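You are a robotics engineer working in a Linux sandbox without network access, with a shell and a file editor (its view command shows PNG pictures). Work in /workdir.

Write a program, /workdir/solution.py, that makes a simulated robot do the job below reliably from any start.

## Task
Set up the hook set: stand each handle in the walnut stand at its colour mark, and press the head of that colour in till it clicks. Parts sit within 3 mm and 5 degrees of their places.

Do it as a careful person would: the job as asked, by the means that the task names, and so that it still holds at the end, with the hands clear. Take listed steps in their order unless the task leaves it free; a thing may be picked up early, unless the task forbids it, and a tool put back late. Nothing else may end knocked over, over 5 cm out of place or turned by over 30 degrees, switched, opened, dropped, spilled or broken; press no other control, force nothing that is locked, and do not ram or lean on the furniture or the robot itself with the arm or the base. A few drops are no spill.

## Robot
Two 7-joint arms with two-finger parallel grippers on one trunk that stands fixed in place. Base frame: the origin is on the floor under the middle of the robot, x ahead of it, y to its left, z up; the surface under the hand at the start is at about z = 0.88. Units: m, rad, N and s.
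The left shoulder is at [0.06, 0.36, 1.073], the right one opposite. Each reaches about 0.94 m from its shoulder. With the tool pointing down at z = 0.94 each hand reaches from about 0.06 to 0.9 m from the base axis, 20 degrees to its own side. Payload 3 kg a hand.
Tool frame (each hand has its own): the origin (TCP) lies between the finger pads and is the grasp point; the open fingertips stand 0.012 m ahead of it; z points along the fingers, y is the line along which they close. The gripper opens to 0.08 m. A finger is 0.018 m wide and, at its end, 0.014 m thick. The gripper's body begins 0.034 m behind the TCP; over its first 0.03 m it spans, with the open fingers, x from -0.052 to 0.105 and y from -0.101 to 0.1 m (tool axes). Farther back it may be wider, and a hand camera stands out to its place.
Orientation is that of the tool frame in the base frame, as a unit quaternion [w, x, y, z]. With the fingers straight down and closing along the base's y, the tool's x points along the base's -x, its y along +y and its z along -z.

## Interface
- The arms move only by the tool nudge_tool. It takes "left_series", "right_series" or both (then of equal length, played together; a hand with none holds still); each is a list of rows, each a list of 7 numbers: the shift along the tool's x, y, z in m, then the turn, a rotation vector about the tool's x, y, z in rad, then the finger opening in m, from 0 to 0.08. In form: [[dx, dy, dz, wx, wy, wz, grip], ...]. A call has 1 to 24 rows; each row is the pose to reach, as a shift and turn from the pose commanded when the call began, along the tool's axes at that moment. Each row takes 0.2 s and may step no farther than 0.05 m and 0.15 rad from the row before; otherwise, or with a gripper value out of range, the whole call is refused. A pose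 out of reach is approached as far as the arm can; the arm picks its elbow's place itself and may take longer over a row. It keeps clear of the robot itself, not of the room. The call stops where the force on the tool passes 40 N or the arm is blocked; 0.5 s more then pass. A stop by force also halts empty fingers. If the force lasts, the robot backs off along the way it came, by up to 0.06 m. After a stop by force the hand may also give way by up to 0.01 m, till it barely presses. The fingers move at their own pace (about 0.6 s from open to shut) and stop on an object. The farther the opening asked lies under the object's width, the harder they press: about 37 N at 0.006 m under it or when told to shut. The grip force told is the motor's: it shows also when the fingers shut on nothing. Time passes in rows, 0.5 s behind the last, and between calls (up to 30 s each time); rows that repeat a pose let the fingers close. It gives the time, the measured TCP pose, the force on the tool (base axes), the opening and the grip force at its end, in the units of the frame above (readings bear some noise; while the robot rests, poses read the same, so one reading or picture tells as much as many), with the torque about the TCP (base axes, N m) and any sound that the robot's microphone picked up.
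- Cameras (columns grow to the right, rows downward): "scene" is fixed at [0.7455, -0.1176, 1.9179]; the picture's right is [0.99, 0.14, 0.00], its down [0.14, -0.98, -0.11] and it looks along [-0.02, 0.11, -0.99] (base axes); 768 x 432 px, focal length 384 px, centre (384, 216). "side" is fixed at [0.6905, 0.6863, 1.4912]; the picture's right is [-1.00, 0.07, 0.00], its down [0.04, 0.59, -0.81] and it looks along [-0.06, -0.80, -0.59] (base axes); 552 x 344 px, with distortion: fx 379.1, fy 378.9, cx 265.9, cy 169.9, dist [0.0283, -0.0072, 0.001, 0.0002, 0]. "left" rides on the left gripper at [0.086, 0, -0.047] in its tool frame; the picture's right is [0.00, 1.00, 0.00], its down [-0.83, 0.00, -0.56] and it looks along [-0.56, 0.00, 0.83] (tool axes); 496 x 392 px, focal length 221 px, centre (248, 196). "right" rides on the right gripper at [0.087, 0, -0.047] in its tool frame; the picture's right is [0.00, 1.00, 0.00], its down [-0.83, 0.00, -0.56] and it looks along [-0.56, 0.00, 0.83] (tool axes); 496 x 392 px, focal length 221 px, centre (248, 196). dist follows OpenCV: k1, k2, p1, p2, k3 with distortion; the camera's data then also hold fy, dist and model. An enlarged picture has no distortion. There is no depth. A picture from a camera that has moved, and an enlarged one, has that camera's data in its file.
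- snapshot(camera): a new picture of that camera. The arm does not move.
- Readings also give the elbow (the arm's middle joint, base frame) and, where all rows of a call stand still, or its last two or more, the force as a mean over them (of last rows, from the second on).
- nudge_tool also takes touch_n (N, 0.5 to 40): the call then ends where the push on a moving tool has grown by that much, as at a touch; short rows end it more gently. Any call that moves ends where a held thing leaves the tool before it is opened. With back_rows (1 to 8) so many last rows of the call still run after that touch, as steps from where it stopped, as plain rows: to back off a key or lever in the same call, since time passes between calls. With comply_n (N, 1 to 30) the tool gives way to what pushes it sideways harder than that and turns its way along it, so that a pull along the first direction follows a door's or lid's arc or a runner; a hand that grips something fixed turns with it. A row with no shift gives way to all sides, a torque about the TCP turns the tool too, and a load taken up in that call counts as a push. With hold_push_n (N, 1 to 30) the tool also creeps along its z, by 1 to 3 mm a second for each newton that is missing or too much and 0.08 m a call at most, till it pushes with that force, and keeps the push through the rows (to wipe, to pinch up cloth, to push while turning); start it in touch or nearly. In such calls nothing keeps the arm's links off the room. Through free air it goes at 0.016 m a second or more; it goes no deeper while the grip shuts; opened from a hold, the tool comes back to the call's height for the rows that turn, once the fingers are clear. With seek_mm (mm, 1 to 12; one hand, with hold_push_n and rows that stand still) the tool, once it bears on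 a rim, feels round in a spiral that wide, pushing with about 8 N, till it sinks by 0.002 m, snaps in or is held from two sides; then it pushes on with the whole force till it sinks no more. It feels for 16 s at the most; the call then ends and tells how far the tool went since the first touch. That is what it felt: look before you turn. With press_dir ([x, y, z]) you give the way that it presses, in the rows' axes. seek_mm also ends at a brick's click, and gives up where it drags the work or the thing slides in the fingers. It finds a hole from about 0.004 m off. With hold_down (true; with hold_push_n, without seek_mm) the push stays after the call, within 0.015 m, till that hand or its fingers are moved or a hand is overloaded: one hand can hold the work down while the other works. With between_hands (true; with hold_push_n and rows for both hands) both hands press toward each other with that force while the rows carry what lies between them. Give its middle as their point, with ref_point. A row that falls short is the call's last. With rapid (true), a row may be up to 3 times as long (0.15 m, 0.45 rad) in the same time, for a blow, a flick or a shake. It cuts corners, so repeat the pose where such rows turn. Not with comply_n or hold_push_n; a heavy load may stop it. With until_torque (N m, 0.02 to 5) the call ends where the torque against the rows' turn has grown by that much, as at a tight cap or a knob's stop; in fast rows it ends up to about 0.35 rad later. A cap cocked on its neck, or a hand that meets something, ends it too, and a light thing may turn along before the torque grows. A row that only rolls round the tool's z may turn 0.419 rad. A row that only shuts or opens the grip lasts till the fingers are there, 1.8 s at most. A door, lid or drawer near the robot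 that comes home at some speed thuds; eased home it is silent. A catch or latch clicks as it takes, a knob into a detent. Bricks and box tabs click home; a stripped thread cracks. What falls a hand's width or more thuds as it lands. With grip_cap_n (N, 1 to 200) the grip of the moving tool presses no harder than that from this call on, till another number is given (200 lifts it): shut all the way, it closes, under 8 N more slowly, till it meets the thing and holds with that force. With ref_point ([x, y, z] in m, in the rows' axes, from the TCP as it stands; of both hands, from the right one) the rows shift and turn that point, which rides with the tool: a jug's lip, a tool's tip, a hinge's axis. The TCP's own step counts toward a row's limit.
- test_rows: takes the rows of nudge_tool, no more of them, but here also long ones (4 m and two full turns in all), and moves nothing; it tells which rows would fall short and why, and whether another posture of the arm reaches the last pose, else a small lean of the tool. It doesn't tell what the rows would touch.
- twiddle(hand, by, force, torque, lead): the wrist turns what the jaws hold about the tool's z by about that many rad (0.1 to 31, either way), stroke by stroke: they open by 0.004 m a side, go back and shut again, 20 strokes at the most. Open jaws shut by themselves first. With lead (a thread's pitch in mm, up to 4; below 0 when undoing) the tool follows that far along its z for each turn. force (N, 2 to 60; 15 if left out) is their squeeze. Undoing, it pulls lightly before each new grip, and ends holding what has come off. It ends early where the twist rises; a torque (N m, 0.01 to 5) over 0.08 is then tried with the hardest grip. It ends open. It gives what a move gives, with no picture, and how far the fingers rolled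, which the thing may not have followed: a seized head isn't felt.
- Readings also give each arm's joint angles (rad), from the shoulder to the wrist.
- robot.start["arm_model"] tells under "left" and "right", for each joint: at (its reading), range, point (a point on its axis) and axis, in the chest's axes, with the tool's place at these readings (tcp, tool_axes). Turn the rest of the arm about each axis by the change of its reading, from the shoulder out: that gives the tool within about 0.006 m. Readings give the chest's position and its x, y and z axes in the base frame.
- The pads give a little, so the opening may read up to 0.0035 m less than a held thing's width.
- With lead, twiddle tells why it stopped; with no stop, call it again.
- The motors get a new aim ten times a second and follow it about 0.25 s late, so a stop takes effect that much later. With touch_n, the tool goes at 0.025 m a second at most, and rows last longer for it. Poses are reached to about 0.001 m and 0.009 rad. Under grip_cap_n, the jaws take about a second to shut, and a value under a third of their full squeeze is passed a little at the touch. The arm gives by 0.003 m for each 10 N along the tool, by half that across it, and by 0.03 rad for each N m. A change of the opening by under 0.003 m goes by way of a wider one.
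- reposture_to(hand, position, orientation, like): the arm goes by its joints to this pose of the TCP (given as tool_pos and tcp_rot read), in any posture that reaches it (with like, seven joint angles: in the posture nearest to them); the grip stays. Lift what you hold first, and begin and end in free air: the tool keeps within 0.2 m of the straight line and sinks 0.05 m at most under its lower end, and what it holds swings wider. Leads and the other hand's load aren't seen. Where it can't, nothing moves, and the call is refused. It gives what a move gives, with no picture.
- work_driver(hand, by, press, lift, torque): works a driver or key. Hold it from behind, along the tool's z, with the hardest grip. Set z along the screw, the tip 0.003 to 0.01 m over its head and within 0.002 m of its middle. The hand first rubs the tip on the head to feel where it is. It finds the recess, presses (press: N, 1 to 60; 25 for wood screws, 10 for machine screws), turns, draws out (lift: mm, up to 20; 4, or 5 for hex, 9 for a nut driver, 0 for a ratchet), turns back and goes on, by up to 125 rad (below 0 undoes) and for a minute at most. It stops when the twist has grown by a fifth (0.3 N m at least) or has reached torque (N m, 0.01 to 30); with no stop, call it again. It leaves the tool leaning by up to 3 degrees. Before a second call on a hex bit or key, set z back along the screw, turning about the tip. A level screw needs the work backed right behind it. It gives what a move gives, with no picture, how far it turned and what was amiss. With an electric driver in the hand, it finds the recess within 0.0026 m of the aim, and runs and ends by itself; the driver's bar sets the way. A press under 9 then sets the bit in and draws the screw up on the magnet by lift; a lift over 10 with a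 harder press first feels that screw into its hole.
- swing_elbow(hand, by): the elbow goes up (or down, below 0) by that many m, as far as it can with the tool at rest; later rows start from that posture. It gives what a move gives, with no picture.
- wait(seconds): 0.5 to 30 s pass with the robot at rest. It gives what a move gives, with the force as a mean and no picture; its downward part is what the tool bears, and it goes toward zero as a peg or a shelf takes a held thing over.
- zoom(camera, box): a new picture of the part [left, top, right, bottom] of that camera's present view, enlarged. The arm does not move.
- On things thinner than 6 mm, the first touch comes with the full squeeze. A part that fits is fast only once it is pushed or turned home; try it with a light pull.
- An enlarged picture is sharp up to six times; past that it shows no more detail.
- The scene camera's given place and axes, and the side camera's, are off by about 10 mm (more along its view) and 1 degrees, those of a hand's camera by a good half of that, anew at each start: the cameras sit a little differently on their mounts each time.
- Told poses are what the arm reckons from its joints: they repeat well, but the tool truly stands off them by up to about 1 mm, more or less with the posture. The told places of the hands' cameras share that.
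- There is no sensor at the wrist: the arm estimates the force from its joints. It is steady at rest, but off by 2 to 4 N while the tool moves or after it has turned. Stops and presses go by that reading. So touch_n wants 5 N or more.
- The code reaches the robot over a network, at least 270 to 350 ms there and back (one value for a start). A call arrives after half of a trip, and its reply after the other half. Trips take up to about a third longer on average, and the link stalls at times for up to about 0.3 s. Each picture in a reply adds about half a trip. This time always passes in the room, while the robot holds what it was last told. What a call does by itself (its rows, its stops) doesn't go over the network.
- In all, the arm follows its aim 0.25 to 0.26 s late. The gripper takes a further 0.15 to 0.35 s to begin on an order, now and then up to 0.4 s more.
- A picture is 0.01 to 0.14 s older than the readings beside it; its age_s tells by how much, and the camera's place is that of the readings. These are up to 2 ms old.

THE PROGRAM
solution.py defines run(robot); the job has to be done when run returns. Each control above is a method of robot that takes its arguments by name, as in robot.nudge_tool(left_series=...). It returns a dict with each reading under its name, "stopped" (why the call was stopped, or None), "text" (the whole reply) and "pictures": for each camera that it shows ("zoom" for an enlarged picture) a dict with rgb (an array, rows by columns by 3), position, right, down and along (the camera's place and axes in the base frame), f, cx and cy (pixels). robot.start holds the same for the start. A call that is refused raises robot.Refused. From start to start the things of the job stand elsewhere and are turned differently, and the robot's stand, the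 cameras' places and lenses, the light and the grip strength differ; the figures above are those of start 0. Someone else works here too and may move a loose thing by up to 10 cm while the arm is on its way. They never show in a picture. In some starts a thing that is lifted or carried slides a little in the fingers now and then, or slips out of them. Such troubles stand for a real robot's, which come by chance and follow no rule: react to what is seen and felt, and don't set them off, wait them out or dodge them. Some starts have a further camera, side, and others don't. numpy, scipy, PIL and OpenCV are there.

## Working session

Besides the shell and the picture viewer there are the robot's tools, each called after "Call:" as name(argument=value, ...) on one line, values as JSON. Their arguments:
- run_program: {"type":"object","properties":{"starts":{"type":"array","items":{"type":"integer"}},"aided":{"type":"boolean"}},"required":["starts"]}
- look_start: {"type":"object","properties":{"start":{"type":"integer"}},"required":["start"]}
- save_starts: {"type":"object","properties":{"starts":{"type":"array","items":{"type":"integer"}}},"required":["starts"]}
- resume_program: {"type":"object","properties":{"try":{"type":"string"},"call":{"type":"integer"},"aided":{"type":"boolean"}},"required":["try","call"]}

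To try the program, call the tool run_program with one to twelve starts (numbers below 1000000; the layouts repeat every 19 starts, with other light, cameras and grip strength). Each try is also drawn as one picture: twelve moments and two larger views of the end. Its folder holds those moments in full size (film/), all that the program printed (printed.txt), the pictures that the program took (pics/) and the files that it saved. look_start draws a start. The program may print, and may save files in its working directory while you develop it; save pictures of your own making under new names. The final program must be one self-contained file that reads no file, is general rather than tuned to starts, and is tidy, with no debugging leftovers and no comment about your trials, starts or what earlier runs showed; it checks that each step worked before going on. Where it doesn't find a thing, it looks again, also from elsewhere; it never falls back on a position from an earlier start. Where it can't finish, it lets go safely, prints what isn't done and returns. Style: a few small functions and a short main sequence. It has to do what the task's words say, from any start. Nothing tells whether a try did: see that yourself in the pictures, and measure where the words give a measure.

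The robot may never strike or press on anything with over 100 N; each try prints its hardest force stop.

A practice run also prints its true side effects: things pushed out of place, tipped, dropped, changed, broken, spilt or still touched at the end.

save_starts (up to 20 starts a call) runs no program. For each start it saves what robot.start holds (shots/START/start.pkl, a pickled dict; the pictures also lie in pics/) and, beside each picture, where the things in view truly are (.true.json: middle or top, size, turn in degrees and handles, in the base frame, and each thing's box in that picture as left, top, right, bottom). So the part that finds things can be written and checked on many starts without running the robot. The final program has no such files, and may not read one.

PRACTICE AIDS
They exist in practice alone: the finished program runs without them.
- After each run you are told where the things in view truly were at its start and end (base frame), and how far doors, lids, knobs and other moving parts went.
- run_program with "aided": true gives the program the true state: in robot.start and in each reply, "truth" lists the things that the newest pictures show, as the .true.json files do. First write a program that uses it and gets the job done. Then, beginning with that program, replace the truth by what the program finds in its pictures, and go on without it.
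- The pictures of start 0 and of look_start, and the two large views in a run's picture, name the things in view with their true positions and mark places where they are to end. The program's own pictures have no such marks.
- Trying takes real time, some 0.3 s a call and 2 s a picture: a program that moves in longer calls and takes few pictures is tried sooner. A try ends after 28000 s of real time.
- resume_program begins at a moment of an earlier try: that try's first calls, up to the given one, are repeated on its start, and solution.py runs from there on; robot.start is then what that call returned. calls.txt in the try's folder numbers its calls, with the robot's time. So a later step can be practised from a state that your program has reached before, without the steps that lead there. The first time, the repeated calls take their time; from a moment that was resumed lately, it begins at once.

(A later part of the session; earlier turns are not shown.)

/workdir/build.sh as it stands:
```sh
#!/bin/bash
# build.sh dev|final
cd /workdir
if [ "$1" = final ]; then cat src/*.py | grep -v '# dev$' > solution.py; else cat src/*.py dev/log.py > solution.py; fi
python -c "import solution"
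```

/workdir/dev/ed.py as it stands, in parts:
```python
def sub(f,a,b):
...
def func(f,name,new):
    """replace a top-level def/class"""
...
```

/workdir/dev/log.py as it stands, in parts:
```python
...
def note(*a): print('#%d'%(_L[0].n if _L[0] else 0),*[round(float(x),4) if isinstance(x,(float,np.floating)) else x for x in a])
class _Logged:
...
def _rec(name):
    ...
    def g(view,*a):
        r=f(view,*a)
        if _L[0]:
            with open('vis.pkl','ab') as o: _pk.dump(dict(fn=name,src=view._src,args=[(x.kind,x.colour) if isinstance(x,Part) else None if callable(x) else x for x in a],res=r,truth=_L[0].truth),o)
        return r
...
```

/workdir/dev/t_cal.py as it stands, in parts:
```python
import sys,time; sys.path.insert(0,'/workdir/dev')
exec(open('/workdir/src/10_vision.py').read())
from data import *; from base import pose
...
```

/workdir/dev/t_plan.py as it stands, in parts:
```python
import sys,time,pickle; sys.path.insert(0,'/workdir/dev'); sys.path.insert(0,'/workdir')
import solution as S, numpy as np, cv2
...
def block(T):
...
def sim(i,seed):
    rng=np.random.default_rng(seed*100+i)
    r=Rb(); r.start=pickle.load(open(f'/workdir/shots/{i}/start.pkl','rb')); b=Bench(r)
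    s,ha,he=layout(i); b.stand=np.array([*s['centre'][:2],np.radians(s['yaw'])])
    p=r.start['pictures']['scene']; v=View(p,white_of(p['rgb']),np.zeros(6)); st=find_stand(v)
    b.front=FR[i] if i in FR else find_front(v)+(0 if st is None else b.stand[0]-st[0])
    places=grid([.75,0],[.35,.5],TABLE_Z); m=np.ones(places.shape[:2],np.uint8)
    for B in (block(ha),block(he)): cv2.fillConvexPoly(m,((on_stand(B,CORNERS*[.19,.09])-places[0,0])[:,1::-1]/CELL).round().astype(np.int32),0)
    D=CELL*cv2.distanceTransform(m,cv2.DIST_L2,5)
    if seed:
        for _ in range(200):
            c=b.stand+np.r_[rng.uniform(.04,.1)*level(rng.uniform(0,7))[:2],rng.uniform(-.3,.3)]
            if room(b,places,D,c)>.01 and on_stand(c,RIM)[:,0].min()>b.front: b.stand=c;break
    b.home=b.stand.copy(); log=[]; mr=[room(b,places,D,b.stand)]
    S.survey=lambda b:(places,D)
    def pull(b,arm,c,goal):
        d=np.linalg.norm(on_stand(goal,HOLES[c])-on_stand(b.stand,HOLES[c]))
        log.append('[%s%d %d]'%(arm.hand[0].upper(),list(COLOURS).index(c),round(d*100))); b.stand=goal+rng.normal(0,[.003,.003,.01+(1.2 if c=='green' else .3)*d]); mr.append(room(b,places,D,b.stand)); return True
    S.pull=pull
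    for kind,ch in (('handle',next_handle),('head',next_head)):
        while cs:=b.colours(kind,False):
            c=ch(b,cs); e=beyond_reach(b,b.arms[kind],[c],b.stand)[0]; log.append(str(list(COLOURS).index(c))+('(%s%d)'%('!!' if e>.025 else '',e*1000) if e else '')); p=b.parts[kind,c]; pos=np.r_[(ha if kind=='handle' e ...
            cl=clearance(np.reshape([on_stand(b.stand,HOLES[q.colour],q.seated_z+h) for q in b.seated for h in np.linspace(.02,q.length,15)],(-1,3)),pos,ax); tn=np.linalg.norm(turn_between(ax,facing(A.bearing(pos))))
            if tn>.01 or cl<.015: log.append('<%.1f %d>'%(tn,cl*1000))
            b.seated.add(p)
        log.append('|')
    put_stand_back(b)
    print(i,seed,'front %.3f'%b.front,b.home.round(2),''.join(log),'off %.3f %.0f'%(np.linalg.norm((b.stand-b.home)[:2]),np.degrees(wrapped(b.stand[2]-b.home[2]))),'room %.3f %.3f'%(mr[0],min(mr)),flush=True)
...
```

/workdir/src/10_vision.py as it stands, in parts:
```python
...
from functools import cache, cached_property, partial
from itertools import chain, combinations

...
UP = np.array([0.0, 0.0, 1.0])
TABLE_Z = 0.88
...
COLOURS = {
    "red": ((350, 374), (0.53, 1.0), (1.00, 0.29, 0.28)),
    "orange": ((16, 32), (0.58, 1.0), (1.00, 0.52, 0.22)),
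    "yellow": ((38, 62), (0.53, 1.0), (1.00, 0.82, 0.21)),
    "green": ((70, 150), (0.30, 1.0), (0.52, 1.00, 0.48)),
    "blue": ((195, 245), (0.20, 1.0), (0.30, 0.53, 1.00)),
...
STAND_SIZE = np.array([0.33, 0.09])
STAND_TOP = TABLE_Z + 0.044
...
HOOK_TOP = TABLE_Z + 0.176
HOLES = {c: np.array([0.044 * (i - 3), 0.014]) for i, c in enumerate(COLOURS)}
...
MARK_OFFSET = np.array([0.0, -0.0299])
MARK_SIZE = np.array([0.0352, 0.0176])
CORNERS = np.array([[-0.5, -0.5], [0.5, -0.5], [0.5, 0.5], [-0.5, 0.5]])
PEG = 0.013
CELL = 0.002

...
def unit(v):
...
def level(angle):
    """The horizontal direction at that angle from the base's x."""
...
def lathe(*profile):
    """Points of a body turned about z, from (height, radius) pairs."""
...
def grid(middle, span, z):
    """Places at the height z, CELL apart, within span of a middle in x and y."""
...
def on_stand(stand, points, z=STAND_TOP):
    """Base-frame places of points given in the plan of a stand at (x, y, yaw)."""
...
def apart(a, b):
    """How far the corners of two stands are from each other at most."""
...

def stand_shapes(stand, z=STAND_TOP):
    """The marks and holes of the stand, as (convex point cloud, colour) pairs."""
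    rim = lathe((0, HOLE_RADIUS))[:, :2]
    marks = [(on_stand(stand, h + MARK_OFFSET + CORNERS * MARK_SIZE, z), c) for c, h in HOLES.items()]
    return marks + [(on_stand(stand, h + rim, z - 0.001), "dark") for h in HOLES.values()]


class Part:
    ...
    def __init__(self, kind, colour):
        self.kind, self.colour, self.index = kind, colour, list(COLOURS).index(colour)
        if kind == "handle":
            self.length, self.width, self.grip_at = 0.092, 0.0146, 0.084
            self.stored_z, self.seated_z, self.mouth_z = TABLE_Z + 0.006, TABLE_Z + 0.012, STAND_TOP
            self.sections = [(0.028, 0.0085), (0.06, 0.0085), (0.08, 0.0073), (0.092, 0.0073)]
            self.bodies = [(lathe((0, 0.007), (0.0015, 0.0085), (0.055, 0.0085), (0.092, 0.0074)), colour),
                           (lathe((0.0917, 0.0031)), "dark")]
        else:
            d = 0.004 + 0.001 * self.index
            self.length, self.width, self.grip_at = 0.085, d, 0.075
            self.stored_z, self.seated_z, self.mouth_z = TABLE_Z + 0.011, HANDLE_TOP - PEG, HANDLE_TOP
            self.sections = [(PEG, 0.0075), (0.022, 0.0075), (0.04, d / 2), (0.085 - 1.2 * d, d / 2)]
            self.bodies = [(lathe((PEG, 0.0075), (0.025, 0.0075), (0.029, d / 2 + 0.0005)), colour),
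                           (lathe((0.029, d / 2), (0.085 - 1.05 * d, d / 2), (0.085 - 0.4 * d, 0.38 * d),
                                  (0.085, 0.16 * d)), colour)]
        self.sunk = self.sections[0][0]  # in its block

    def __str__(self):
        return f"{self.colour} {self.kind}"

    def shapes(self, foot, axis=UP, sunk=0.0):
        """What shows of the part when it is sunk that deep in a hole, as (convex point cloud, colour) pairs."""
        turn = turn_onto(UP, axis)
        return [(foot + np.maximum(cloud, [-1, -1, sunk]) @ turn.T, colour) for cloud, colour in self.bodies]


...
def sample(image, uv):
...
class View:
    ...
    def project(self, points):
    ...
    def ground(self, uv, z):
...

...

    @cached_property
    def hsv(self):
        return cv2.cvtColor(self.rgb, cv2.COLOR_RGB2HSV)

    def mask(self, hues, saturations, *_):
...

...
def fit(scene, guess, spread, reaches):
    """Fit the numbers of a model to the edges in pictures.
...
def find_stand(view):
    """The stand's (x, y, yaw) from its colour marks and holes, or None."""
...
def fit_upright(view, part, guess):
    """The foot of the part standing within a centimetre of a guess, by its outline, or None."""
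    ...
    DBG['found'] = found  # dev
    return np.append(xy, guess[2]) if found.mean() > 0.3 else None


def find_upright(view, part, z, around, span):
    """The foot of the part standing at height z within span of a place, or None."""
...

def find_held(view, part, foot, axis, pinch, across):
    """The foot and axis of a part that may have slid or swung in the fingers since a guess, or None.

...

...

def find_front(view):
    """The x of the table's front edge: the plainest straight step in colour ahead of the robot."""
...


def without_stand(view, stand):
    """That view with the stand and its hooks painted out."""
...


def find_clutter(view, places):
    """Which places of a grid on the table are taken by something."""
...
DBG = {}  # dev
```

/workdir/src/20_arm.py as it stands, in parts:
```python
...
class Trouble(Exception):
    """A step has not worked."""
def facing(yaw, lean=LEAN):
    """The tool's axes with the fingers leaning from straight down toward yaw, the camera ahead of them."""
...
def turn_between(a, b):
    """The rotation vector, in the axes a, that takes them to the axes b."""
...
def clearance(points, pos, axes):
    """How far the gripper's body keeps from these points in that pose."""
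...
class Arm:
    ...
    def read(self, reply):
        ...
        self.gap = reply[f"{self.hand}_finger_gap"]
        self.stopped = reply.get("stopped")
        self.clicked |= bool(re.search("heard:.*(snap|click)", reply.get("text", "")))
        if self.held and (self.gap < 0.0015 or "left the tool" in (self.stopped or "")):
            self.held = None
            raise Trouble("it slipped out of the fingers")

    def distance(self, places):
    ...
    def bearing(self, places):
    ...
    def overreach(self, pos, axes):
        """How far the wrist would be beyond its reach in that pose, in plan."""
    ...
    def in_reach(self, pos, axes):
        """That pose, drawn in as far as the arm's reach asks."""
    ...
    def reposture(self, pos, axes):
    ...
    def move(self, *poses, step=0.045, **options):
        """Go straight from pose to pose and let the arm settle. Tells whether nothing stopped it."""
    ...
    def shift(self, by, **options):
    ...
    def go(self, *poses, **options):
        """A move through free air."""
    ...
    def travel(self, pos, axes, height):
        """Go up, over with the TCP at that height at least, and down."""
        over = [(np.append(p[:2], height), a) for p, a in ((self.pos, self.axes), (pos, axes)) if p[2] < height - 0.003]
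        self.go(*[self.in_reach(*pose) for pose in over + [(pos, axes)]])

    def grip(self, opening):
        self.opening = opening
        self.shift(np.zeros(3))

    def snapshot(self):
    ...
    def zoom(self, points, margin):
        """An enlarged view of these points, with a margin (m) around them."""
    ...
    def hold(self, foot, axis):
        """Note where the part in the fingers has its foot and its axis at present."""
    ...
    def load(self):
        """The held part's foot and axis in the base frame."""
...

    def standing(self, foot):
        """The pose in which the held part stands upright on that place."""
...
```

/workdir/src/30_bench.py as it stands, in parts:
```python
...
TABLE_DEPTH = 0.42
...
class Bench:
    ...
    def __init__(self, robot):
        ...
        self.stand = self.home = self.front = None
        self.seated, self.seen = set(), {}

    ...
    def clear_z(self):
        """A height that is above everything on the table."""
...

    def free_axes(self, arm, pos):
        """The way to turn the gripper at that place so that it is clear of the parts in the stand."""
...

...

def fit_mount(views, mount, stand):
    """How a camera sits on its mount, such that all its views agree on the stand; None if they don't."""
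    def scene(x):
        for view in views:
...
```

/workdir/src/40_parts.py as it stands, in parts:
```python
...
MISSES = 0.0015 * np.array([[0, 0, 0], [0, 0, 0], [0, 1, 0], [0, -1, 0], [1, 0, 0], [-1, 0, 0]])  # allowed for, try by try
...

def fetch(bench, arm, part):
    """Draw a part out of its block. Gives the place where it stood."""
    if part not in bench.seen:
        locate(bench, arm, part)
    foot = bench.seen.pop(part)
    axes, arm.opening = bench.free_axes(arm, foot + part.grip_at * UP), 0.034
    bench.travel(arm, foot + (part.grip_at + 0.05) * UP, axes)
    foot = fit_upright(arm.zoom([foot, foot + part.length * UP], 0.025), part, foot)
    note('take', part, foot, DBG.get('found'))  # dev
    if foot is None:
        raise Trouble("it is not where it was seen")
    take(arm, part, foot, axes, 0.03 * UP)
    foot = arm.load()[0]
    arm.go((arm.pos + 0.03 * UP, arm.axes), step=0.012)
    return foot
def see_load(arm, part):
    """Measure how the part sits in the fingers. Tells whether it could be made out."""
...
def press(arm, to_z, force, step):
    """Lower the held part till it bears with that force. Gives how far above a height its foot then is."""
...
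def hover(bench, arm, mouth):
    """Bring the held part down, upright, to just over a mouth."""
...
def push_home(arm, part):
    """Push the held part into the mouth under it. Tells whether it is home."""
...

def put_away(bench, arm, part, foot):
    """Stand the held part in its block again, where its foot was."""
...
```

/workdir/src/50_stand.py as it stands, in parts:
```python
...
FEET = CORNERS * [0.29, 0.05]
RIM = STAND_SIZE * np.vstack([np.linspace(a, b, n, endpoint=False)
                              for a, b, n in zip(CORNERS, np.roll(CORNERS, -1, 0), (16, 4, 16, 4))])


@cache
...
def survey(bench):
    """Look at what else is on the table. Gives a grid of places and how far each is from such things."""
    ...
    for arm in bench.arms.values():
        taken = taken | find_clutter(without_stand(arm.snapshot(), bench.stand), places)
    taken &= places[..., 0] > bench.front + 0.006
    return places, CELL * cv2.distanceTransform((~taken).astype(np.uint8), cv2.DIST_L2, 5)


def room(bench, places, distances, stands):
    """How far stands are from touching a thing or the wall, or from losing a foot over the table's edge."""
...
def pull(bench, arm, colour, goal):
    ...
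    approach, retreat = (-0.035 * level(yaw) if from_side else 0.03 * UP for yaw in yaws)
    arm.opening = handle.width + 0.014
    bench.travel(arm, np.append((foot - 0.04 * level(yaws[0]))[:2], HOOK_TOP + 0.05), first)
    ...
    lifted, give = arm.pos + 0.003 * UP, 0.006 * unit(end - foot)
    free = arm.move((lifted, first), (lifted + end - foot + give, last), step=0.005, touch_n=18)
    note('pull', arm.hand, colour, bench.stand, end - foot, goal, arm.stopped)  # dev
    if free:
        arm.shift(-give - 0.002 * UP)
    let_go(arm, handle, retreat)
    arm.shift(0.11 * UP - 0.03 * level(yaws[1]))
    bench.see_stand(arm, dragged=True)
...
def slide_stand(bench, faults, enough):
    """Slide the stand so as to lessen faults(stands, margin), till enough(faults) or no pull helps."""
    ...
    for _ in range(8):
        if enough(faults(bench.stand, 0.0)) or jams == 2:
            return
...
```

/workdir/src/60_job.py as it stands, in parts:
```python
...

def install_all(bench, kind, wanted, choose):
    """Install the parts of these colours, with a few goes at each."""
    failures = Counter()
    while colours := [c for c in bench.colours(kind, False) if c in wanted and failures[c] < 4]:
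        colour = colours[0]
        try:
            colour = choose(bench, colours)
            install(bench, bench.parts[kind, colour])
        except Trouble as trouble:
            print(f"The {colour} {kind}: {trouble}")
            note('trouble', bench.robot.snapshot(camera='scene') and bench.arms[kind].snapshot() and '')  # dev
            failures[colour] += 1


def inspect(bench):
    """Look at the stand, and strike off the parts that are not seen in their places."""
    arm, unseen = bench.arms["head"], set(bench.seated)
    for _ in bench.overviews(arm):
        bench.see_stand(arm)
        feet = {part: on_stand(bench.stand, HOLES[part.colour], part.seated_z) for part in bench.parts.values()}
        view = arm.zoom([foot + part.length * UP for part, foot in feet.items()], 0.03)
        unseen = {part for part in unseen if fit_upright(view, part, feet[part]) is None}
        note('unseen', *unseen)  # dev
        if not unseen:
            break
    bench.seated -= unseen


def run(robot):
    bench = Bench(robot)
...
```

```bash
cd /workdir && python - <<'E'
import pickle,json
s=pickle.load(open('shots/0/start.pkl','rb'))
for h in ('left','right'):
    m=s['arm_model'][h]; print(h,[j['range'] for j in m['joints']] if 'joints' in m else m.keys())
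for l in open('runs/015_start19/log.jsonl'):
    d=json.loads(l)
    if d['n'] in (3,31,60): print(d['left_joint angles'][6],d['right_joint angles'][6],d['extra'])
E
cp -r src src_before_rescue; python - <<'E'
import sys; sys.path.insert(0,'/workdir/dev')
from ed import *
V='src/10_vision.py'; A='src/20_arm.py'; B='src/30_bench.py'; P='src/40_parts.py'; S='src/50_stand.py'; J='src/60_job.py'
sub(V,'if found.mean() > 0.3 else None','if found[0] > 0.18 and found.mean() > 0.25 else None')
sub(V,'''    def shapes(self, foot''','''    def width(self, height):
        return 2 * np.interp(height, *zip(*self.sections))

    def shapes(self, foot''')
sub(V,'self.length, self.width, self.grip_at = 0.092, 0.0146, 0.084','self.length, self.grip_at = 0.092, 0.084')
sub(V,'self.length, self.width, self.grip_at = 0.085, d, 0.075','self.length, self.grip_at = 0.085, 0.075')
sub(V,'''    @cached_property
    def hsv(self):''','''    def erase(self, cloud):
        """Paint out what a convex cloud covers."""
        cv2.fillConvexPoly(self.rgb, cv2.convexHull(self.project(cloud).round().astype(np.int32)), (200, 200, 200))
        return self

    @cached_property
    def hsv(self):''')
func(V,'without_stand','')
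sub(V,'def stand_shapes(','''def stand_bulk(stand):
    """Points round the stand and its hooks."""
    return np.vstack([on_stand(stand, CORNERS * (STAND_SIZE + 0.008), z) for z in (TABLE_Z, STAND_TOP)]
                     + [on_stand(stand, HOLES["green"] + CORNERS * [0.29, 0.02], HOOK_TOP)])


def stand_shapes(''')
sub(V,'''  # in its block
''','''  # in its block
        self.bulk = lathe(*[(height, 0.012) for height in np.linspace(0.02, self.length, 5)])
''')
sub(V,'def find_front(','''def spot_lying(views, part, around, span):
    """The likeliest middle and direction of the part lying within span of a place, or None."""
    cells = CELL * np.moveaxis(np.mgrid[-30:31, -30:31], 0, -1)
    masks = [view.mask(*COLOURS[part.colour]) for view in views]
    most, best = 0.3, None
    for z in TABLE_Z + np.array([0.007, 0.022, 0.035, 0.05])[:4 if len(views) > 1 else 1]:
        middles = grid(around, span, z)
        own = np.mean([sample(mask, view.project(middles)) for view, mask in zip(views, masks)], 0)
        for angle in np.radians(np.arange(0, 180, 4)):
            along, across = (abs(cells @ level(a)[:2]) for a in (angle, angle + np.pi / 2))
            bar = (along < 0.4 * part.length) & (across < part.width(0.05) / 2)
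            ring = abs(np.maximum(along - part.length / 2 + 0.006, across) - 0.014) < 0.003
            score = cv2.filter2D(own, -1, bar / bar.sum() - 2 * ring / ring.sum())
            if score.max() > most:
                most, best = score.max(), (middles.reshape(-1, 3)[score.argmax()], level(angle))
    DBG['spot'] = most  # dev
    return best


def find_lying(views, part, around):
    """The foot and axis of the part lying near a place, from views of it from several sides, or None."""
    spotted = spot_lying(views, part, around, 0.1)
    if spotted is None:
        return None
    middle, way = spotted

    def pose(x):
        axis = unit(level(x[3]) + x[4] * UP)
        return x[:3] - axis * part.length / 2, axis

    def scene(x):
        return [(view, *shape) for view in views for shape in part.shapes(*pose(x)) if shape[1] == part.colour]

    fits = [fit(scene, np.r_[middle, np.arctan2(way[1], way[0]) + flip, 0], [0.005] * 3 + [0.05, 0.1],
                (0.01, 0.005, 0.002, 0.001, 0.0005)) for flip in (0, np.pi)]
    DBG['lying'] = [f[1].round(2) for f in fits]  # dev
    x, found = max(fits, key=lambda result: result[1].mean())
    return pose(x) if found.mean() > 0.25 else None


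def find_front(''')

sub(A,'''        self.stopped = reply.get("stopped")''','''        self.joints = reply[f"{self.hand}_joint angles"]
        self.stopped = reply.get("stopped")''')
sub(A,'''            self.held = None
            raise''','''            self.held = None
            self.grip(0.015)
            raise''')
sub(A,'''        over = [(np.append(p[:2], height), a) for p, a in ((self.pos, self.axes), (pos, axes)) if p[2] < height - 0.003]
        self.go(*[self.in_reach(*pose) for pose in over + [(pos, axes)]])
''','''        over = [(np.append(p[:2], height), a) for p, a in ((self.pos, self.axes), (pos, axes)) if p[2] < height - 0.003]
        self.go(*[self.in_reach(*pose) for pose in over + [(pos, axes)]])

    def wound_up(self):
        """Whether the shoulder or the wrist has strayed so far from the working posture that it may meet its stop."""
        return abs(self.joints[2]) > 1.35 or self.axes[0, 0] < 0
''')
s=open('/workdir/'+B).read(); i=s.index('    def free_axes'); j=s.index('\n\ndef fit_mount')
open('/workdir/'+B,'w').write(s[:i]+'''    def seat(self, part):
        return on_stand(self.stand, HOLES[part.colour], part.seated_z)

    def obstacles(self):
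        """Points round the stand and the parts in it."""
        return np.vstack([on_stand(self.stand, RIM)] + [self.seat(part) + part.bulk for part in self.seated])

    def travel(self, arm, pos, axes):
        """Take an arm and its load over everything to a pose, with the other arm out of the way."""
        for other in self.arms.values():
            if other is not arm:
                self.park(other)
        if arm.wound_up():
            self.park(arm)
        arm.travel(pos, axes, self.clear_z() + arm.hang())

    def park(self, arm):
        pos, axes = arm.parking
        if np.linalg.norm(arm.pos - pos) > 0.02:
            arm.travel(pos, arm.axes if arm.wound_up() else axes, self.clear_z() + arm.hang())
        if arm.wound_up() or np.linalg.norm(turn_between(arm.axes, axes)) > 0.1:
            note('unwind', arm.hand, arm.joints)  # dev
            arm.reposture(pos, axes)

    def look_down(self, arm, place, z=1.2):
        """A picture from above that place, with the TCP at the height z."""
        yaw = arm.bearing(place)
        self.travel(arm, np.append(place[:2], z) - 0.05 * level(yaw), facing(yaw))
        return arm.snapshot()

    def stand_views(self, arm):
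        """Pictures that may show the stand: from here, from over its last place, from all over the table."""
        yield arm.snapshot()
        if self.stand is not None:
            yield self.look_down(arm, on_stand(self.stand, MARK_OFFSET))
        for place in ([0.8, 0.1], [0.8, -0.1], [0.65, 0.0], [0.9, 0.25]):
            yield self.look_down(arm, np.array(place) * [1, arm.side])

    def see_stand(self, arm, dragged=False):
        """Find the stand anew. Where someone else has moved it, that is its place from now on."""
        for view in self.stand_views(arm):
            stand = find_stand(view)
            if stand is not None:
                if self.stand is None or not dragged and apart(stand, self.stand) > 0.02:
                    self.home = stand
                    note('home', stand)  # dev
                self.stand = stand
                return view
            note('no stand')  # dev
        raise Trouble("the stand is not to be seen")
'''+s[j:])
sub(B,'self.seated, self.seen = set(), {}','''self.seated = set()
        self.seen, self.taken_from = {}, {}  # the feet of parts in their blocks
        self.fallen = {}  # the feet and axes of parts that lie about''')
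sub(A,'''    def standing(self, foot):''','''    def hang(self):
        """How far the fingers or their load reach under the TCP."""
        return max(self.pos[2] - self.load()[0][2], 0.02) if self.held else 0.02

    def standing(self, foot):''')
sub(S,'''RIM = STAND_SIZE * np.vstack([np.linspace(a, b, n, endpoint=False)
                              for a, b, n in zip(CORNERS, np.roll(CORNERS, -1, 0), (16, 4, 16, 4))])
''','')
sub(V,'PEG = 0.013\n','''RIM = STAND_SIZE * np.vstack([np.linspace(a, b, n, endpoint=False)
                              for a, b, n in zip(CORNERS, np.roll(CORNERS, -1, 0), (16, 4, 16, 4))])
PEG = 0.013
''')
sub(V,'import chain, combinations','import combinations, product')
func(P,'locate','''
def overviews(bench, arm, places):
    """Enlarged views of the table round these places (ahead of its front edge, toward the arm's side)."""
    for ahead, outward in places:
        middle = np.array([bench.front + ahead, outward * arm.side, TABLE_Z])
        arm.opening = 0.08
        bench.look_down(arm, middle - [0.04, 0.03 * arm.side, 0])
        yield arm.zoom([middle], 0.19), middle


def locate(bench, arm, part):
    """Note all parts of that kind that stand in their block. Tells whether this one is among them."""
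    for view, middle in overviews(bench, arm, [(0.2, 0.27), (0.14, 0.17), (0.22, 0.4)]):
        view.erase(stand_bulk(bench.stand))
        for other in (bench.parts[part.kind, c] for c in bench.colours(part.kind, False)):
            foot = find_upright(view, other, other.stored_z, middle, 0.19)
            if foot is not None:
                bench.seen[other] = foot
        if part in bench.seen:
            return True
    return False


def free_axes(bench, arm, pos):
    """The way to turn the gripper at that place so that it is clear of the parts in the stand."""
    obstacles = bench.obstacles()
    choices = [facing(arm.bearing(pos) + turn) for turn in sorted(np.linspace(-0.8, 0.8, 9), key=abs)]
    return max(choices, key=lambda axes: min(clearance(obstacles, pos, axes), 0.008) - 5 * max(arm.overreach(pos, axes), 0))
''')
func(P,'take','''
def take(arm, part, foot, axes, approach, height=None, axis=UP):
    """Grip a part at that height, or else at its top, coming from the side of approach."""
    height = height or part.grip_at
    pos = foot + height * axis - 0.003 * axes[:, 2] * [1, 1, 0]
    arm.opening = part.width(height) + 0.014
    arm.go((pos + approach, axes))
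    arm.move((pos, axes), step=0.004, touch_n=8)
    if np.linalg.norm(arm.pos - pos) < 0.013:
        arm.grip(0.0)
    note('gap', arm.gap, (arm.pos - pos) * 1000)  # dev
    gap = arm.gap
    if not -0.003 < gap - part.width(height) < 0.002:
        let_go(arm, approach)
        raise Trouble(f"no grip on the {part}: the fingers stood {gap * 1000:.0f} mm apart")
    across = arm.axes[:, 1]
    arm.hold(foot - across * ((foot - arm.pos) @ across), unit(axis - across * (axis @ across)))
''')
func(P,'let_go','''
def let_go(arm, retreat=0.03 * UP):
    arm.held = None
    arm.grip(max(arm.opening, np.clip(arm.gap + 0.012, 0.016, 0.03)))
    arm.shift(retreat, step=0.012)
''')
func(P,'fetch','''
def fetch(bench, arm, part):
    """Draw a part out of its block."""
    foot = bench.seen.pop(part)
    axes, arm.opening = free_axes(bench, arm, foot + part.grip_at * UP), 0.034
    bench.travel(arm, foot + (part.grip_at + 0.05) * UP, axes)
    foot = fit_upright(arm.zoom([foot, foot + part.length * UP], 0.025), part, foot)
    note('take', part, foot, DBG.get('found'))  # dev
    if foot is None:
        raise Trouble("it is not where it was seen")
    take(arm, part, foot, axes, 0.03 * UP)
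    bench.taken_from[part] = arm.load()[0]
    arm.go((arm.pos + 0.03 * UP, arm.axes), step=0.012)
''')
func(P,'put_away','''
def put_away(bench, arm, part):
    """Stand the held part in its block again."""
    foot = bench.taken_from[part]
    bench.travel(arm, *arm.standing(np.append(foot[:2], bench.clear_z())))
    see_load(arm, part)
    for miss in MISSES:
        if hover(bench, arm, foot + part.sunk * UP + miss) and press(arm, foot[2], 7, 0.003) < 0.007:
            break
    let_go(arm)
''')
func(P,'install','''
def install(bench, arm, part):
    """Take a part from its block to its place, or else back again."""
    try:
        fetch(bench, arm, part)
        for miss in MISSES:
            if hover(bench, arm, aim(bench, arm, part) + miss) and push_home(arm, part):
                bench.seated.add(part)
                let_go(arm)
                return
            arm.go((arm.pos + 0.02 * UP, arm.axes), step=0.01)
        raise Trouble("it does not go in")
    finally:
        if arm.held:
            put_away(bench, arm, part)
''')
sub(S,'find_clutter(without_stand(arm.snapshot(), bench.stand), places)','find_clutter(arm.snapshot().erase(stand_bulk(bench.stand)), places)')
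sub(S,'''    taken &= places[..., 0] > bench.front + 0.006
''','''    taken &= places[..., 0] > bench.front + 0.006
    for part, (foot, axis) in bench.fallen.items():
        for point in np.linspace(foot, foot + part.length * axis, 12)[1:-1]:
            taken |= np.linalg.norm((places - point)[..., :2], axis=-1) < 0.007
''')
sub(S,'arm.opening = handle.width + 0.014','arm.opening = 0.03')
sub(S,'''    free = arm.move((lifted, first), (lifted + end - foot + give, last), step=0.005, touch_n=18)
    note('pull', arm.hand, colour, bench.stand, end - foot, goal, arm.stopped)  # dev
    if free:
        arm.shift(-give - 0.002 * UP)
    let_go(arm, handle, retreat)
''','''    free = False
    with suppress(Trouble):
        arm.go((lifted, first), (lifted + end - foot + give, last), step=0.005, touch_n=18)
        free = arm.shift(-give - 0.002 * UP)
    note('pull', arm.hand, colour, bench.stand, end - foot, goal, None if free else 'JAM')  # dev
    let_go(arm, retreat)
''')
sub(S,'jams == 2','jams == 3')
open('/workdir/src/55_fallen.py','w').write('''

# ---------------------------------------------------------------- picking up a part that has slipped out

MEETING = np.array([0.62, 0.0, 1.22])  # where a part goes from hand to hand
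LOW_GRIP, HIGH_GRIP = 0.019, 0.062


def without_twins(bench, view, part):
    """That view with the mark and the seated handle of the part's colour painted out."""
    handle = bench.parts["handle", part.colour]
    if handle in bench.seated:
        view.erase(bench.seat(handle) + handle.bulk)
    return view.erase(on_stand(bench.stand, HOLES[part.colour] + MARK_OFFSET + CORNERS * (MARK_SIZE + 0.004)))


def see_fallen(bench, part):
    """Search the table for a lying part, and measure its foot and axis from close by."""
    own, other = sorted(bench.arms.values(), key=lambda arm: arm is not bench.arms[part.kind])
    places = [(0.2, 0.15), (0.2, 0.38), (0.33, 0.2), (0.1, 0.0)]
    for view, middle in chain(overviews(bench, own, places), overviews(bench, other, places)):
        spotted = spot_lying([without_twins(bench, view, part)], part, middle, 0.22)
        note('spotted', part, spotted, DBG['spot'])  # dev
        if spotted is None:
            continue
        arm, views = min(own, other, key=lambda arm: arm.distance(spotted[0])), []
        for offset in ([0.0, -0.04, 0], [-0.05, 0.0, 0], [0.0, 0.04, 0]):
            bench.look_down(arm, spotted[0] + offset, bench.clear_z() + 0.02)
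            views.append(without_twins(bench, arm.zoom([spotted[0]], 0.075), part))
        pose = find_lying(views, part, spotted[0])
        note('lying', part, pose, DBG['spot'], DBG.get('lying'))  # dev
        if pose is not None:
            bench.fallen[part] = pose
            return pose
    raise Trouble("it is not to be seen")


def crowding(place, stands, margin=0.0):
    """By how much stands are too near a place for the gripper to get there."""
    distances = np.linalg.norm((on_stand(stands[..., None, :], RIM) - place)[..., :2], axis=-1)
    return 3 * np.maximum(0.085 + margin - distances.min(-1, keepdims=True), 0)


def plan_pick(bench, part, foot, axis):
    """An arm, a height on the lying part and a free way down to it, with the fingers as upright as may be."""
    places, distances = (cells[::3, ::3] for cells in survey(bench))
    wall = places[places[..., 0] > bench.front + TABLE_DEPTH - 0.01]
    obstacles = np.vstack([bench.obstacles(), places.reshape(-1, 3) + 0.003 * UP, places[distances < 0.005] + 0.03 * UP]
                          + [wall + height * UP for height in (0.05, 0.1)]
                          + [stored + other.bulk for other, stored in bench.seen.items()])
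    obstacles = obstacles[np.linalg.norm(obstacles - foot, axis=1) < 0.28]
    for lean, roll, arm, flip in product((0, 0.25, 0.5, 0.75), (0, 0.2, -0.2), bench.arms.values(), (np.pi, 0)):
        height = HIGH_GRIP if arm is bench.arms[part.kind] else LOW_GRIP
        pos = foot + height * axis + 0.005 * UP
        axes = Rotation.from_rotvec(roll * axis).as_matrix() @ facing(np.arctan2(axis[1], axis[0]) + flip, lean)
        path = [arm.in_reach(pos + rise * UP, axes) for rise in (0.2, 0.14, 0.08, 0.03)]
        if arm.overreach(pos, axes) < 0 and all(clearance(obstacles, *pose) > 0 for pose in path + [(pos, axes)]):
            note('pick', arm.hand, lean, roll, flip)  # dev
            return arm, height, path
    raise Trouble("it lies where no hand gets at it")


def pick_up(bench, part):
    """Lift a lying part, after sliding the stand out of the way. Gives the arm that holds it."""
    foot, axis = see_fallen(bench, part)
    stand, middle = bench.stand, foot + axis * part.length / 2
    if middle[2] < STAND_TOP:
        slide_stand(bench, partial(crowding, middle), lambda faults: not faults.any())
    if bench.stand is not stand:
        foot, axis = see_fallen(bench, part)
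    arm, height, path = plan_pick(bench, part, foot, axis)
    axes = path[0][1]
    above = arm.shoulder + 0.55 * level(arm.bearing(foot)) + 0.13 * UP, axes
    arm.reposture(*above)
    arm.go(path[0])
    try:
        arm.go(*path[1:], step=0.005, touch_n=8)
        take(arm, part, foot, axes, 0.03 * UP, height, axis)
    finally:
        arm.go(*[pose for pose in path[::-1] if pose[0][2] > arm.pos[2]], above, step=0.02)
    del bench.fallen[part]
    return arm


def hand_over(giver, taker, part, height, axes):
    """Hold a part upright before the robot, and let the other hand take it at that height, turned that way."""
    back = np.array([0, 0.12 * taker.side, 0])
    turned = Rotation.align_vectors([UP, back], [giver.held[1], UP], [np.inf, 1])[0].as_matrix()
    pos = MEETING - turned @ giver.held[0]
    giver.reposture(pos - back, turned)
    taker.reposture(MEETING + height * UP + back, axes)
    giver.go((pos, turned), step=0.02)
    note('meet', giver.pos - pos, giver.joints, taker.joints)  # dev
    take(taker, part, giver.load()[0], axes, -0.04 * axes[:, 2], height)
    let_go(giver, -back)
    taker.go((taker.pos + back, axes), step=0.02)


def rescue(bench, part):
    """Get a fallen part back into its block. It goes from hand to hand till its own arm has it by the top."""
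    own, other = sorted(bench.arms.values(), key=lambda arm: arm is not bench.arms[part.kind])
    if pick_up(bench, part) is own:
        hand_over(own, other, part, LOW_GRIP, facing(other.side * np.pi / 2, -np.pi / 2))
    hand_over(other, own, part, part.grip_at, facing(-own.side * np.pi / 2))
    for arm in (other, own):
        arm.reposture(*arm.parking)
    put_away(bench, own, part)
''')
sub(V,'import combinations, product','import chain, combinations, product')
func(J,'install_all','''
def install_all(bench, kind, wanted, choose):
    """Install the parts of these colours. One that has failed twice waits for the others."""
    arm, failures = bench.arms[kind], Counter()
    while colours := [c for c in bench.colours(kind, False) if c in wanted and failures[c] < 5]:
        colours = [c for c in colours if failures[c] < 2] or colours
        part = bench.parts[kind, colours[0]]
        try:
            part = bench.parts[kind, choose(bench, colours)]
            if part in bench.seen or locate(bench, arm, part):
                install(bench, arm, part)
            elif part in bench.taken_from:
                failures[part.colour] += 0.2
                rescue(bench, part)
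            else:
                raise Trouble("it is not to be seen")
        except Trouble as trouble:
            print(f"The {part}: {trouble}")
            note('trouble', bench.robot.snapshot(camera='scene') and '')  # dev
            failures[part.colour] += 1
''')
func(J,'inspect','''
def inspect(bench):
    """Look at the stand from both sides, and strike off the heads that do not show over their handles."""
    arm = min(bench.arms.values(), key=lambda arm: arm.distance(on_stand(bench.stand, np.zeros(2))))
    unseen = [bench.parts["head", colour] for colour in bench.colours("head", True)]
    bench.look_down(arm, on_stand(bench.stand, MARK_OFFSET))
    bench.see_stand(arm)
    for side in (-0.08, 0.1):
        if unseen:
            bench.look_down(arm, on_stand(bench.stand, np.array([0, side])))
            view = arm.zoom([bench.seat(part) + 0.05 * UP for part in unseen], 0.04)
            unseen = [part for part in unseen if not shows_upright(view, part, bench.seat(part))]
            note('unseen', *unseen, DBG.pop('shares'))  # dev
    bench.seated.difference_update(unseen)
''')
sub(V,'def find_held(','''def shows_upright(view, part, foot):
    """Whether the part's colour shows where its upper half would be if it stood on that foot."""
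    rings = foot + lathe(*[(height, 0.002) for height in np.linspace(0.04, 0.075, 8)]).reshape(8, -1, 3)
    share = sample(view.mask(*COLOURS[part.colour]), view.project(rings)).max(1).mean()
    DBG.setdefault('shares', []).append(round(float(share), 2))  # dev
    return share > 0.4


def find_held(''')
E
cat > dev/drop.py <<'E'

# ---- experiment: let parts go on the way
_rng=np.random.default_rng(); _aim=aim; _dropped=set(); _DROP=[False]; _N=[0]
def aim(bench,arm,part):
    if part not in _dropped and _rng.random()<DROP_P and len(_dropped)<DROP_N: _dropped.add(part); _DROP[0]=arm.hand
    return _aim(bench,arm,part)
_ga=_Logged.__getattr__
def _g(s,name):
    f=_ga(s,name)
    def call(**kw):
        k=f'{_DROP[0]}_series'
        if name=='nudge_tool' and k in kw:
            rows=kw[k]=(kw[k]+[list(kw[k][-1]) for _ in range(6)])[:24]; i=_rng.integers(0,max(len(rows)-9,1)); _DROP[0]=False
            for r in rows[i:i+2]: r[6]=0.022
            note('DROP',i,len(rows))
        return f(**kw)
    return call
_Logged.__getattr__=_g
E
python - <<'E'
import sys; sys.path.insert(0,'/workdir/dev')
from ed import *
sub('dev/log.py',"src=view._src,","src=[v._src for v in view] if isinstance(view,list) else view._src,")
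sub('dev/log.py',"'find_socket','find_lying'","'spot_lying','find_lying'")
sub('build.sh','else cat','elif [ "$1" = drop ]; then (cat src/*.py dev/log.py; echo "DROP_P,DROP_N=$2,$3"; cat dev/drop.py) > solution.py; else cat')
sub('dev/t_plan.py','b.free_axes(A,pos)','free_axes(b,A,pos)')
E
./build.sh drop 0.25 3; python -c "import scipy; print(scipy.__version__)"; python -m pyflakes solution.py 2>&1 | head
```

```text
left dict_keys(['at', 'range', 'point', 'axis', 'slides', 'tcp', 'tool_axes'])
right dict_keys(['at', 'range', 'point', 'axis', 'slides', 'tcp', 'tool_axes'])
-3.246 -2.958 ["right joints allow a turn about the tool's z of: [5.061, -0.698]"]
-2.902 -3.176 ["left joints allow a turn about the tool's z of: [0.698, -4.887]"]
-3.208 -3.178 ["left joints allow a turn about the tool's z of: [0.524, -5.585]"]
1.16.1
python3.13: No module named pyflakesTraceback (most recent call last):
  File "<stdin>", line 4, in <module>
  File "/workdir/dev/ed.py", line 2, in sub
    f='/workdir/'+f; s=open(f).read(); assert s.count(a)==1,(f,a,s.count(a)); open(f,'w').write(s.replace(a,b))
                                              ^^^^^^^^^^^^^
AssertionError: ('/workdir/dev/log.py', "'find_socket','find_lying'", 0)
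```

Call:
run_program(starts=[19,18], aided=true)

```text
start 19: the program ran to its end; ended at 650 s after 311 calls; force stops 0; side effects: none; picture: runs/016_start19/film.png
truly, at the start (base frame, m): walnut hook stand middle [0.792, -0.062, 0.902], turned -62.0 degrees; hook handle middle [0.707, 0.315, 0.932], turned -57.0 degrees; hook handle middle [0.68, 0.268, 0.932], turned -57.0 degrees; hook handle middle [0.76, 0.234, 0.932], turned -57.0 degrees; hook handle middle [0.733, 0.188, 0.932], turned -57.0 degrees; hook handle middle [0.654, 0.308, 0.932], turned -57.0 degrees; hook handle middle [0.734, 0.274, 0.932], turned -57.0 degrees; hook handle middle [0.707, 0.228, 0.932], turned -57.0 degrees; hook head middle [0.786, -0.371, 0.933], turned -89.0 degrees; hook head middle [0.834, -0.346, 0.933], turned -89.0 degrees; hook head middle [0.785, -0.275, 0.933], turned -89.0 degrees; hook head middle [0.833, -0.298, 0.933], turned -89.0 degrees; hook head middle [0.834, -0.394, 0.933], turned -89.0 degrees; hook head middle [0.787, -0.419, 0.933], turned -89.0 degrees; hook head middle [0.785, -0.323, 0.933], turned -89.0 degrees; handle block middle [0.714, 0.261, 0.895], turned -57.0 degrees
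truly, at the end (base frame, m): walnut hook stand middle [0.792, -0.064, 0.902], turned -57.0 degrees; hook handle middle [0.731, 0.055, 0.938], turned -72.0 degrees; hook handle middle [0.756, 0.017, 0.938], turned -72.0 degrees; hook handle middle [0.78, -0.02, 0.938], turned -76.0 degrees; hook handle middle [0.804, -0.057, 0.938], turned -67.0 degrees; hook handle middle [0.828, -0.093, 0.938], turned -86.0 degrees; hook handle middle [0.851, -0.13, 0.938], turned -87.0 degrees; hook handle middle [0.875, -0.168, 0.938], turned -58.0 degrees; hook head middle [0.731, 0.055, 1.013], turned -57.0 degrees; hook head middle [0.756, 0.017, 1.013], turned -62.0 degrees; hook head middle [0.78, -0.02, 1.013], turned -72.0 degrees; hook head middle [0.804, -0.057, 1.013], turned -72.0 degrees; hook head middle [0.828, -0.093, 1.013], turned -67.0 degrees; hook head middle [0.851, -0.13, 1.013], turned -68.0 degrees; hook head middle [0.875, -0.168, 1.014], turned -79.0 degrees; handle block middle [0.714, 0.261, 0.895], turned -57.0 degrees

start 18: the program ran to its end; ended at 604 s after 288 calls; force stops 0; side effects: none; picture: runs/016_start18/film.png
truly, at the start (base frame, m): walnut hook stand middle [0.797, 0.029, 0.902], turned 118.0 degrees; hook handle middle [0.793, 0.378, 0.932], turned -109.0 degrees; hook handle middle [0.74, 0.371, 0.932], turned -109.0 degrees; hook handle middle [0.761, 0.287, 0.932], turned -109.0 degrees; hook handle middle [0.708, 0.281, 0.932], turned -109.0 degrees; hook handle middle [0.756, 0.416, 0.932], turned -109.0 degrees; hook handle middle [0.777, 0.332, 0.932], turned -109.0 degrees; hook handle middle [0.724, 0.326, 0.932], turned -109.0 degrees; hook head middle [0.689, -0.282, 0.933], turned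 -115.0 degrees; hook head middle [0.742, -0.281, 0.933], turned -115.0 degrees; hook head middle [0.729, -0.195, 0.933], turned -115.0 degrees; hook head middle [0.763, -0.237, 0.933], turned -115.0 degrees; hook head middle [0.722, -0.324, 0.933], turned -115.0 degrees; hook head middle [0.668, -0.326, 0.933], turned -115.0 degrees; hook head middle [0.709, -0.239, 0.933], turned -115.0 degrees; head block middle [0.721, -0.271, 0.892], turned -115.0 degrees
truly, at the end (base frame, m): walnut hook stand middle [0.763, 0.044, 0.902], turned 113.0 degrees; hook handle middle [0.802, -0.082, 0.938], turned -142.0 degrees; hook handle middle [0.785, -0.043, 0.938], turned -137.0 degrees; hook handle middle [0.767, -0.001, 0.938], turned -139.0 degrees; hook handle middle [0.75, 0.039, 0.938], turned -138.0 degrees; hook handle middle [0.733, 0.079, 0.938], turned -142.0 degrees; hook handle middle [0.715, 0.12, 0.938], turned -135.0 degrees; hook handle middle [0.698, 0.16, 0.938], turned -132.0 degrees; hook head middle [0.802, -0.082, 1.013], turned -102.0 degrees; hook head middle [0.785, -0.043, 1.013], turned -98.0 degrees; hook head middle [0.767, -0.001, 1.013], turned -103.0 degrees; hook head middle [0.75, 0.039, 1.013], turned -96.0 degrees; hook head middle [0.733, 0.079, 1.014], turned -85.0 degrees; hook head middle [0.715, 0.12, 1.014], turned -55.0 degrees; hook head middle [0.698, 0.16, 1.014], turned -87.0 degrees; handle block middle [0.755, 0.34, 0.895], turned -109.0 degrees
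```

```bash
cd /workdir && cat > dev/resc.sh <<'E'
#!/bin/bash
cd /workdir
for d in runs/$1*; do sed -i '/^ *$/d' $d/printed.txt; echo == $d; grep -v ' take \| gap \| held \| over \| socket \| press 20\| press 8 -\?[0-4]\.\| press 7 -\?[0-6]\.\| mount \| front \| pulled \|#[0-9][0-9]\? home\| trouble\| pull .*None\|spotted.*None\|slipped out' $d/printed.txt | sed 's/array//g; s/  */ /g' | cut -c1-${2:-210}; done
E
chmod +x dev/resc.sh; dev/resc.sh 016
```

```text
== runs/016_start18
#226 press 7 7.908 True False
#287 unseen [1.0, 1.0, 1.0, 1.0, 1.0, 1.0, 1.0]
All seven hooks stand at their marks.
cpu 29.893630416
== runs/016_start19
#95 press 8 31.8154 True False
#127 unwind left [1.496, -0.853, -1.262, 1.906, -0.674, 1.059, -3.395]
#310 unseen [1.0, 1.0, 1.0, 1.0, 1.0, 1.0, 1.0]
All seven hooks stand at their marks.
cpu 30.194637477
```

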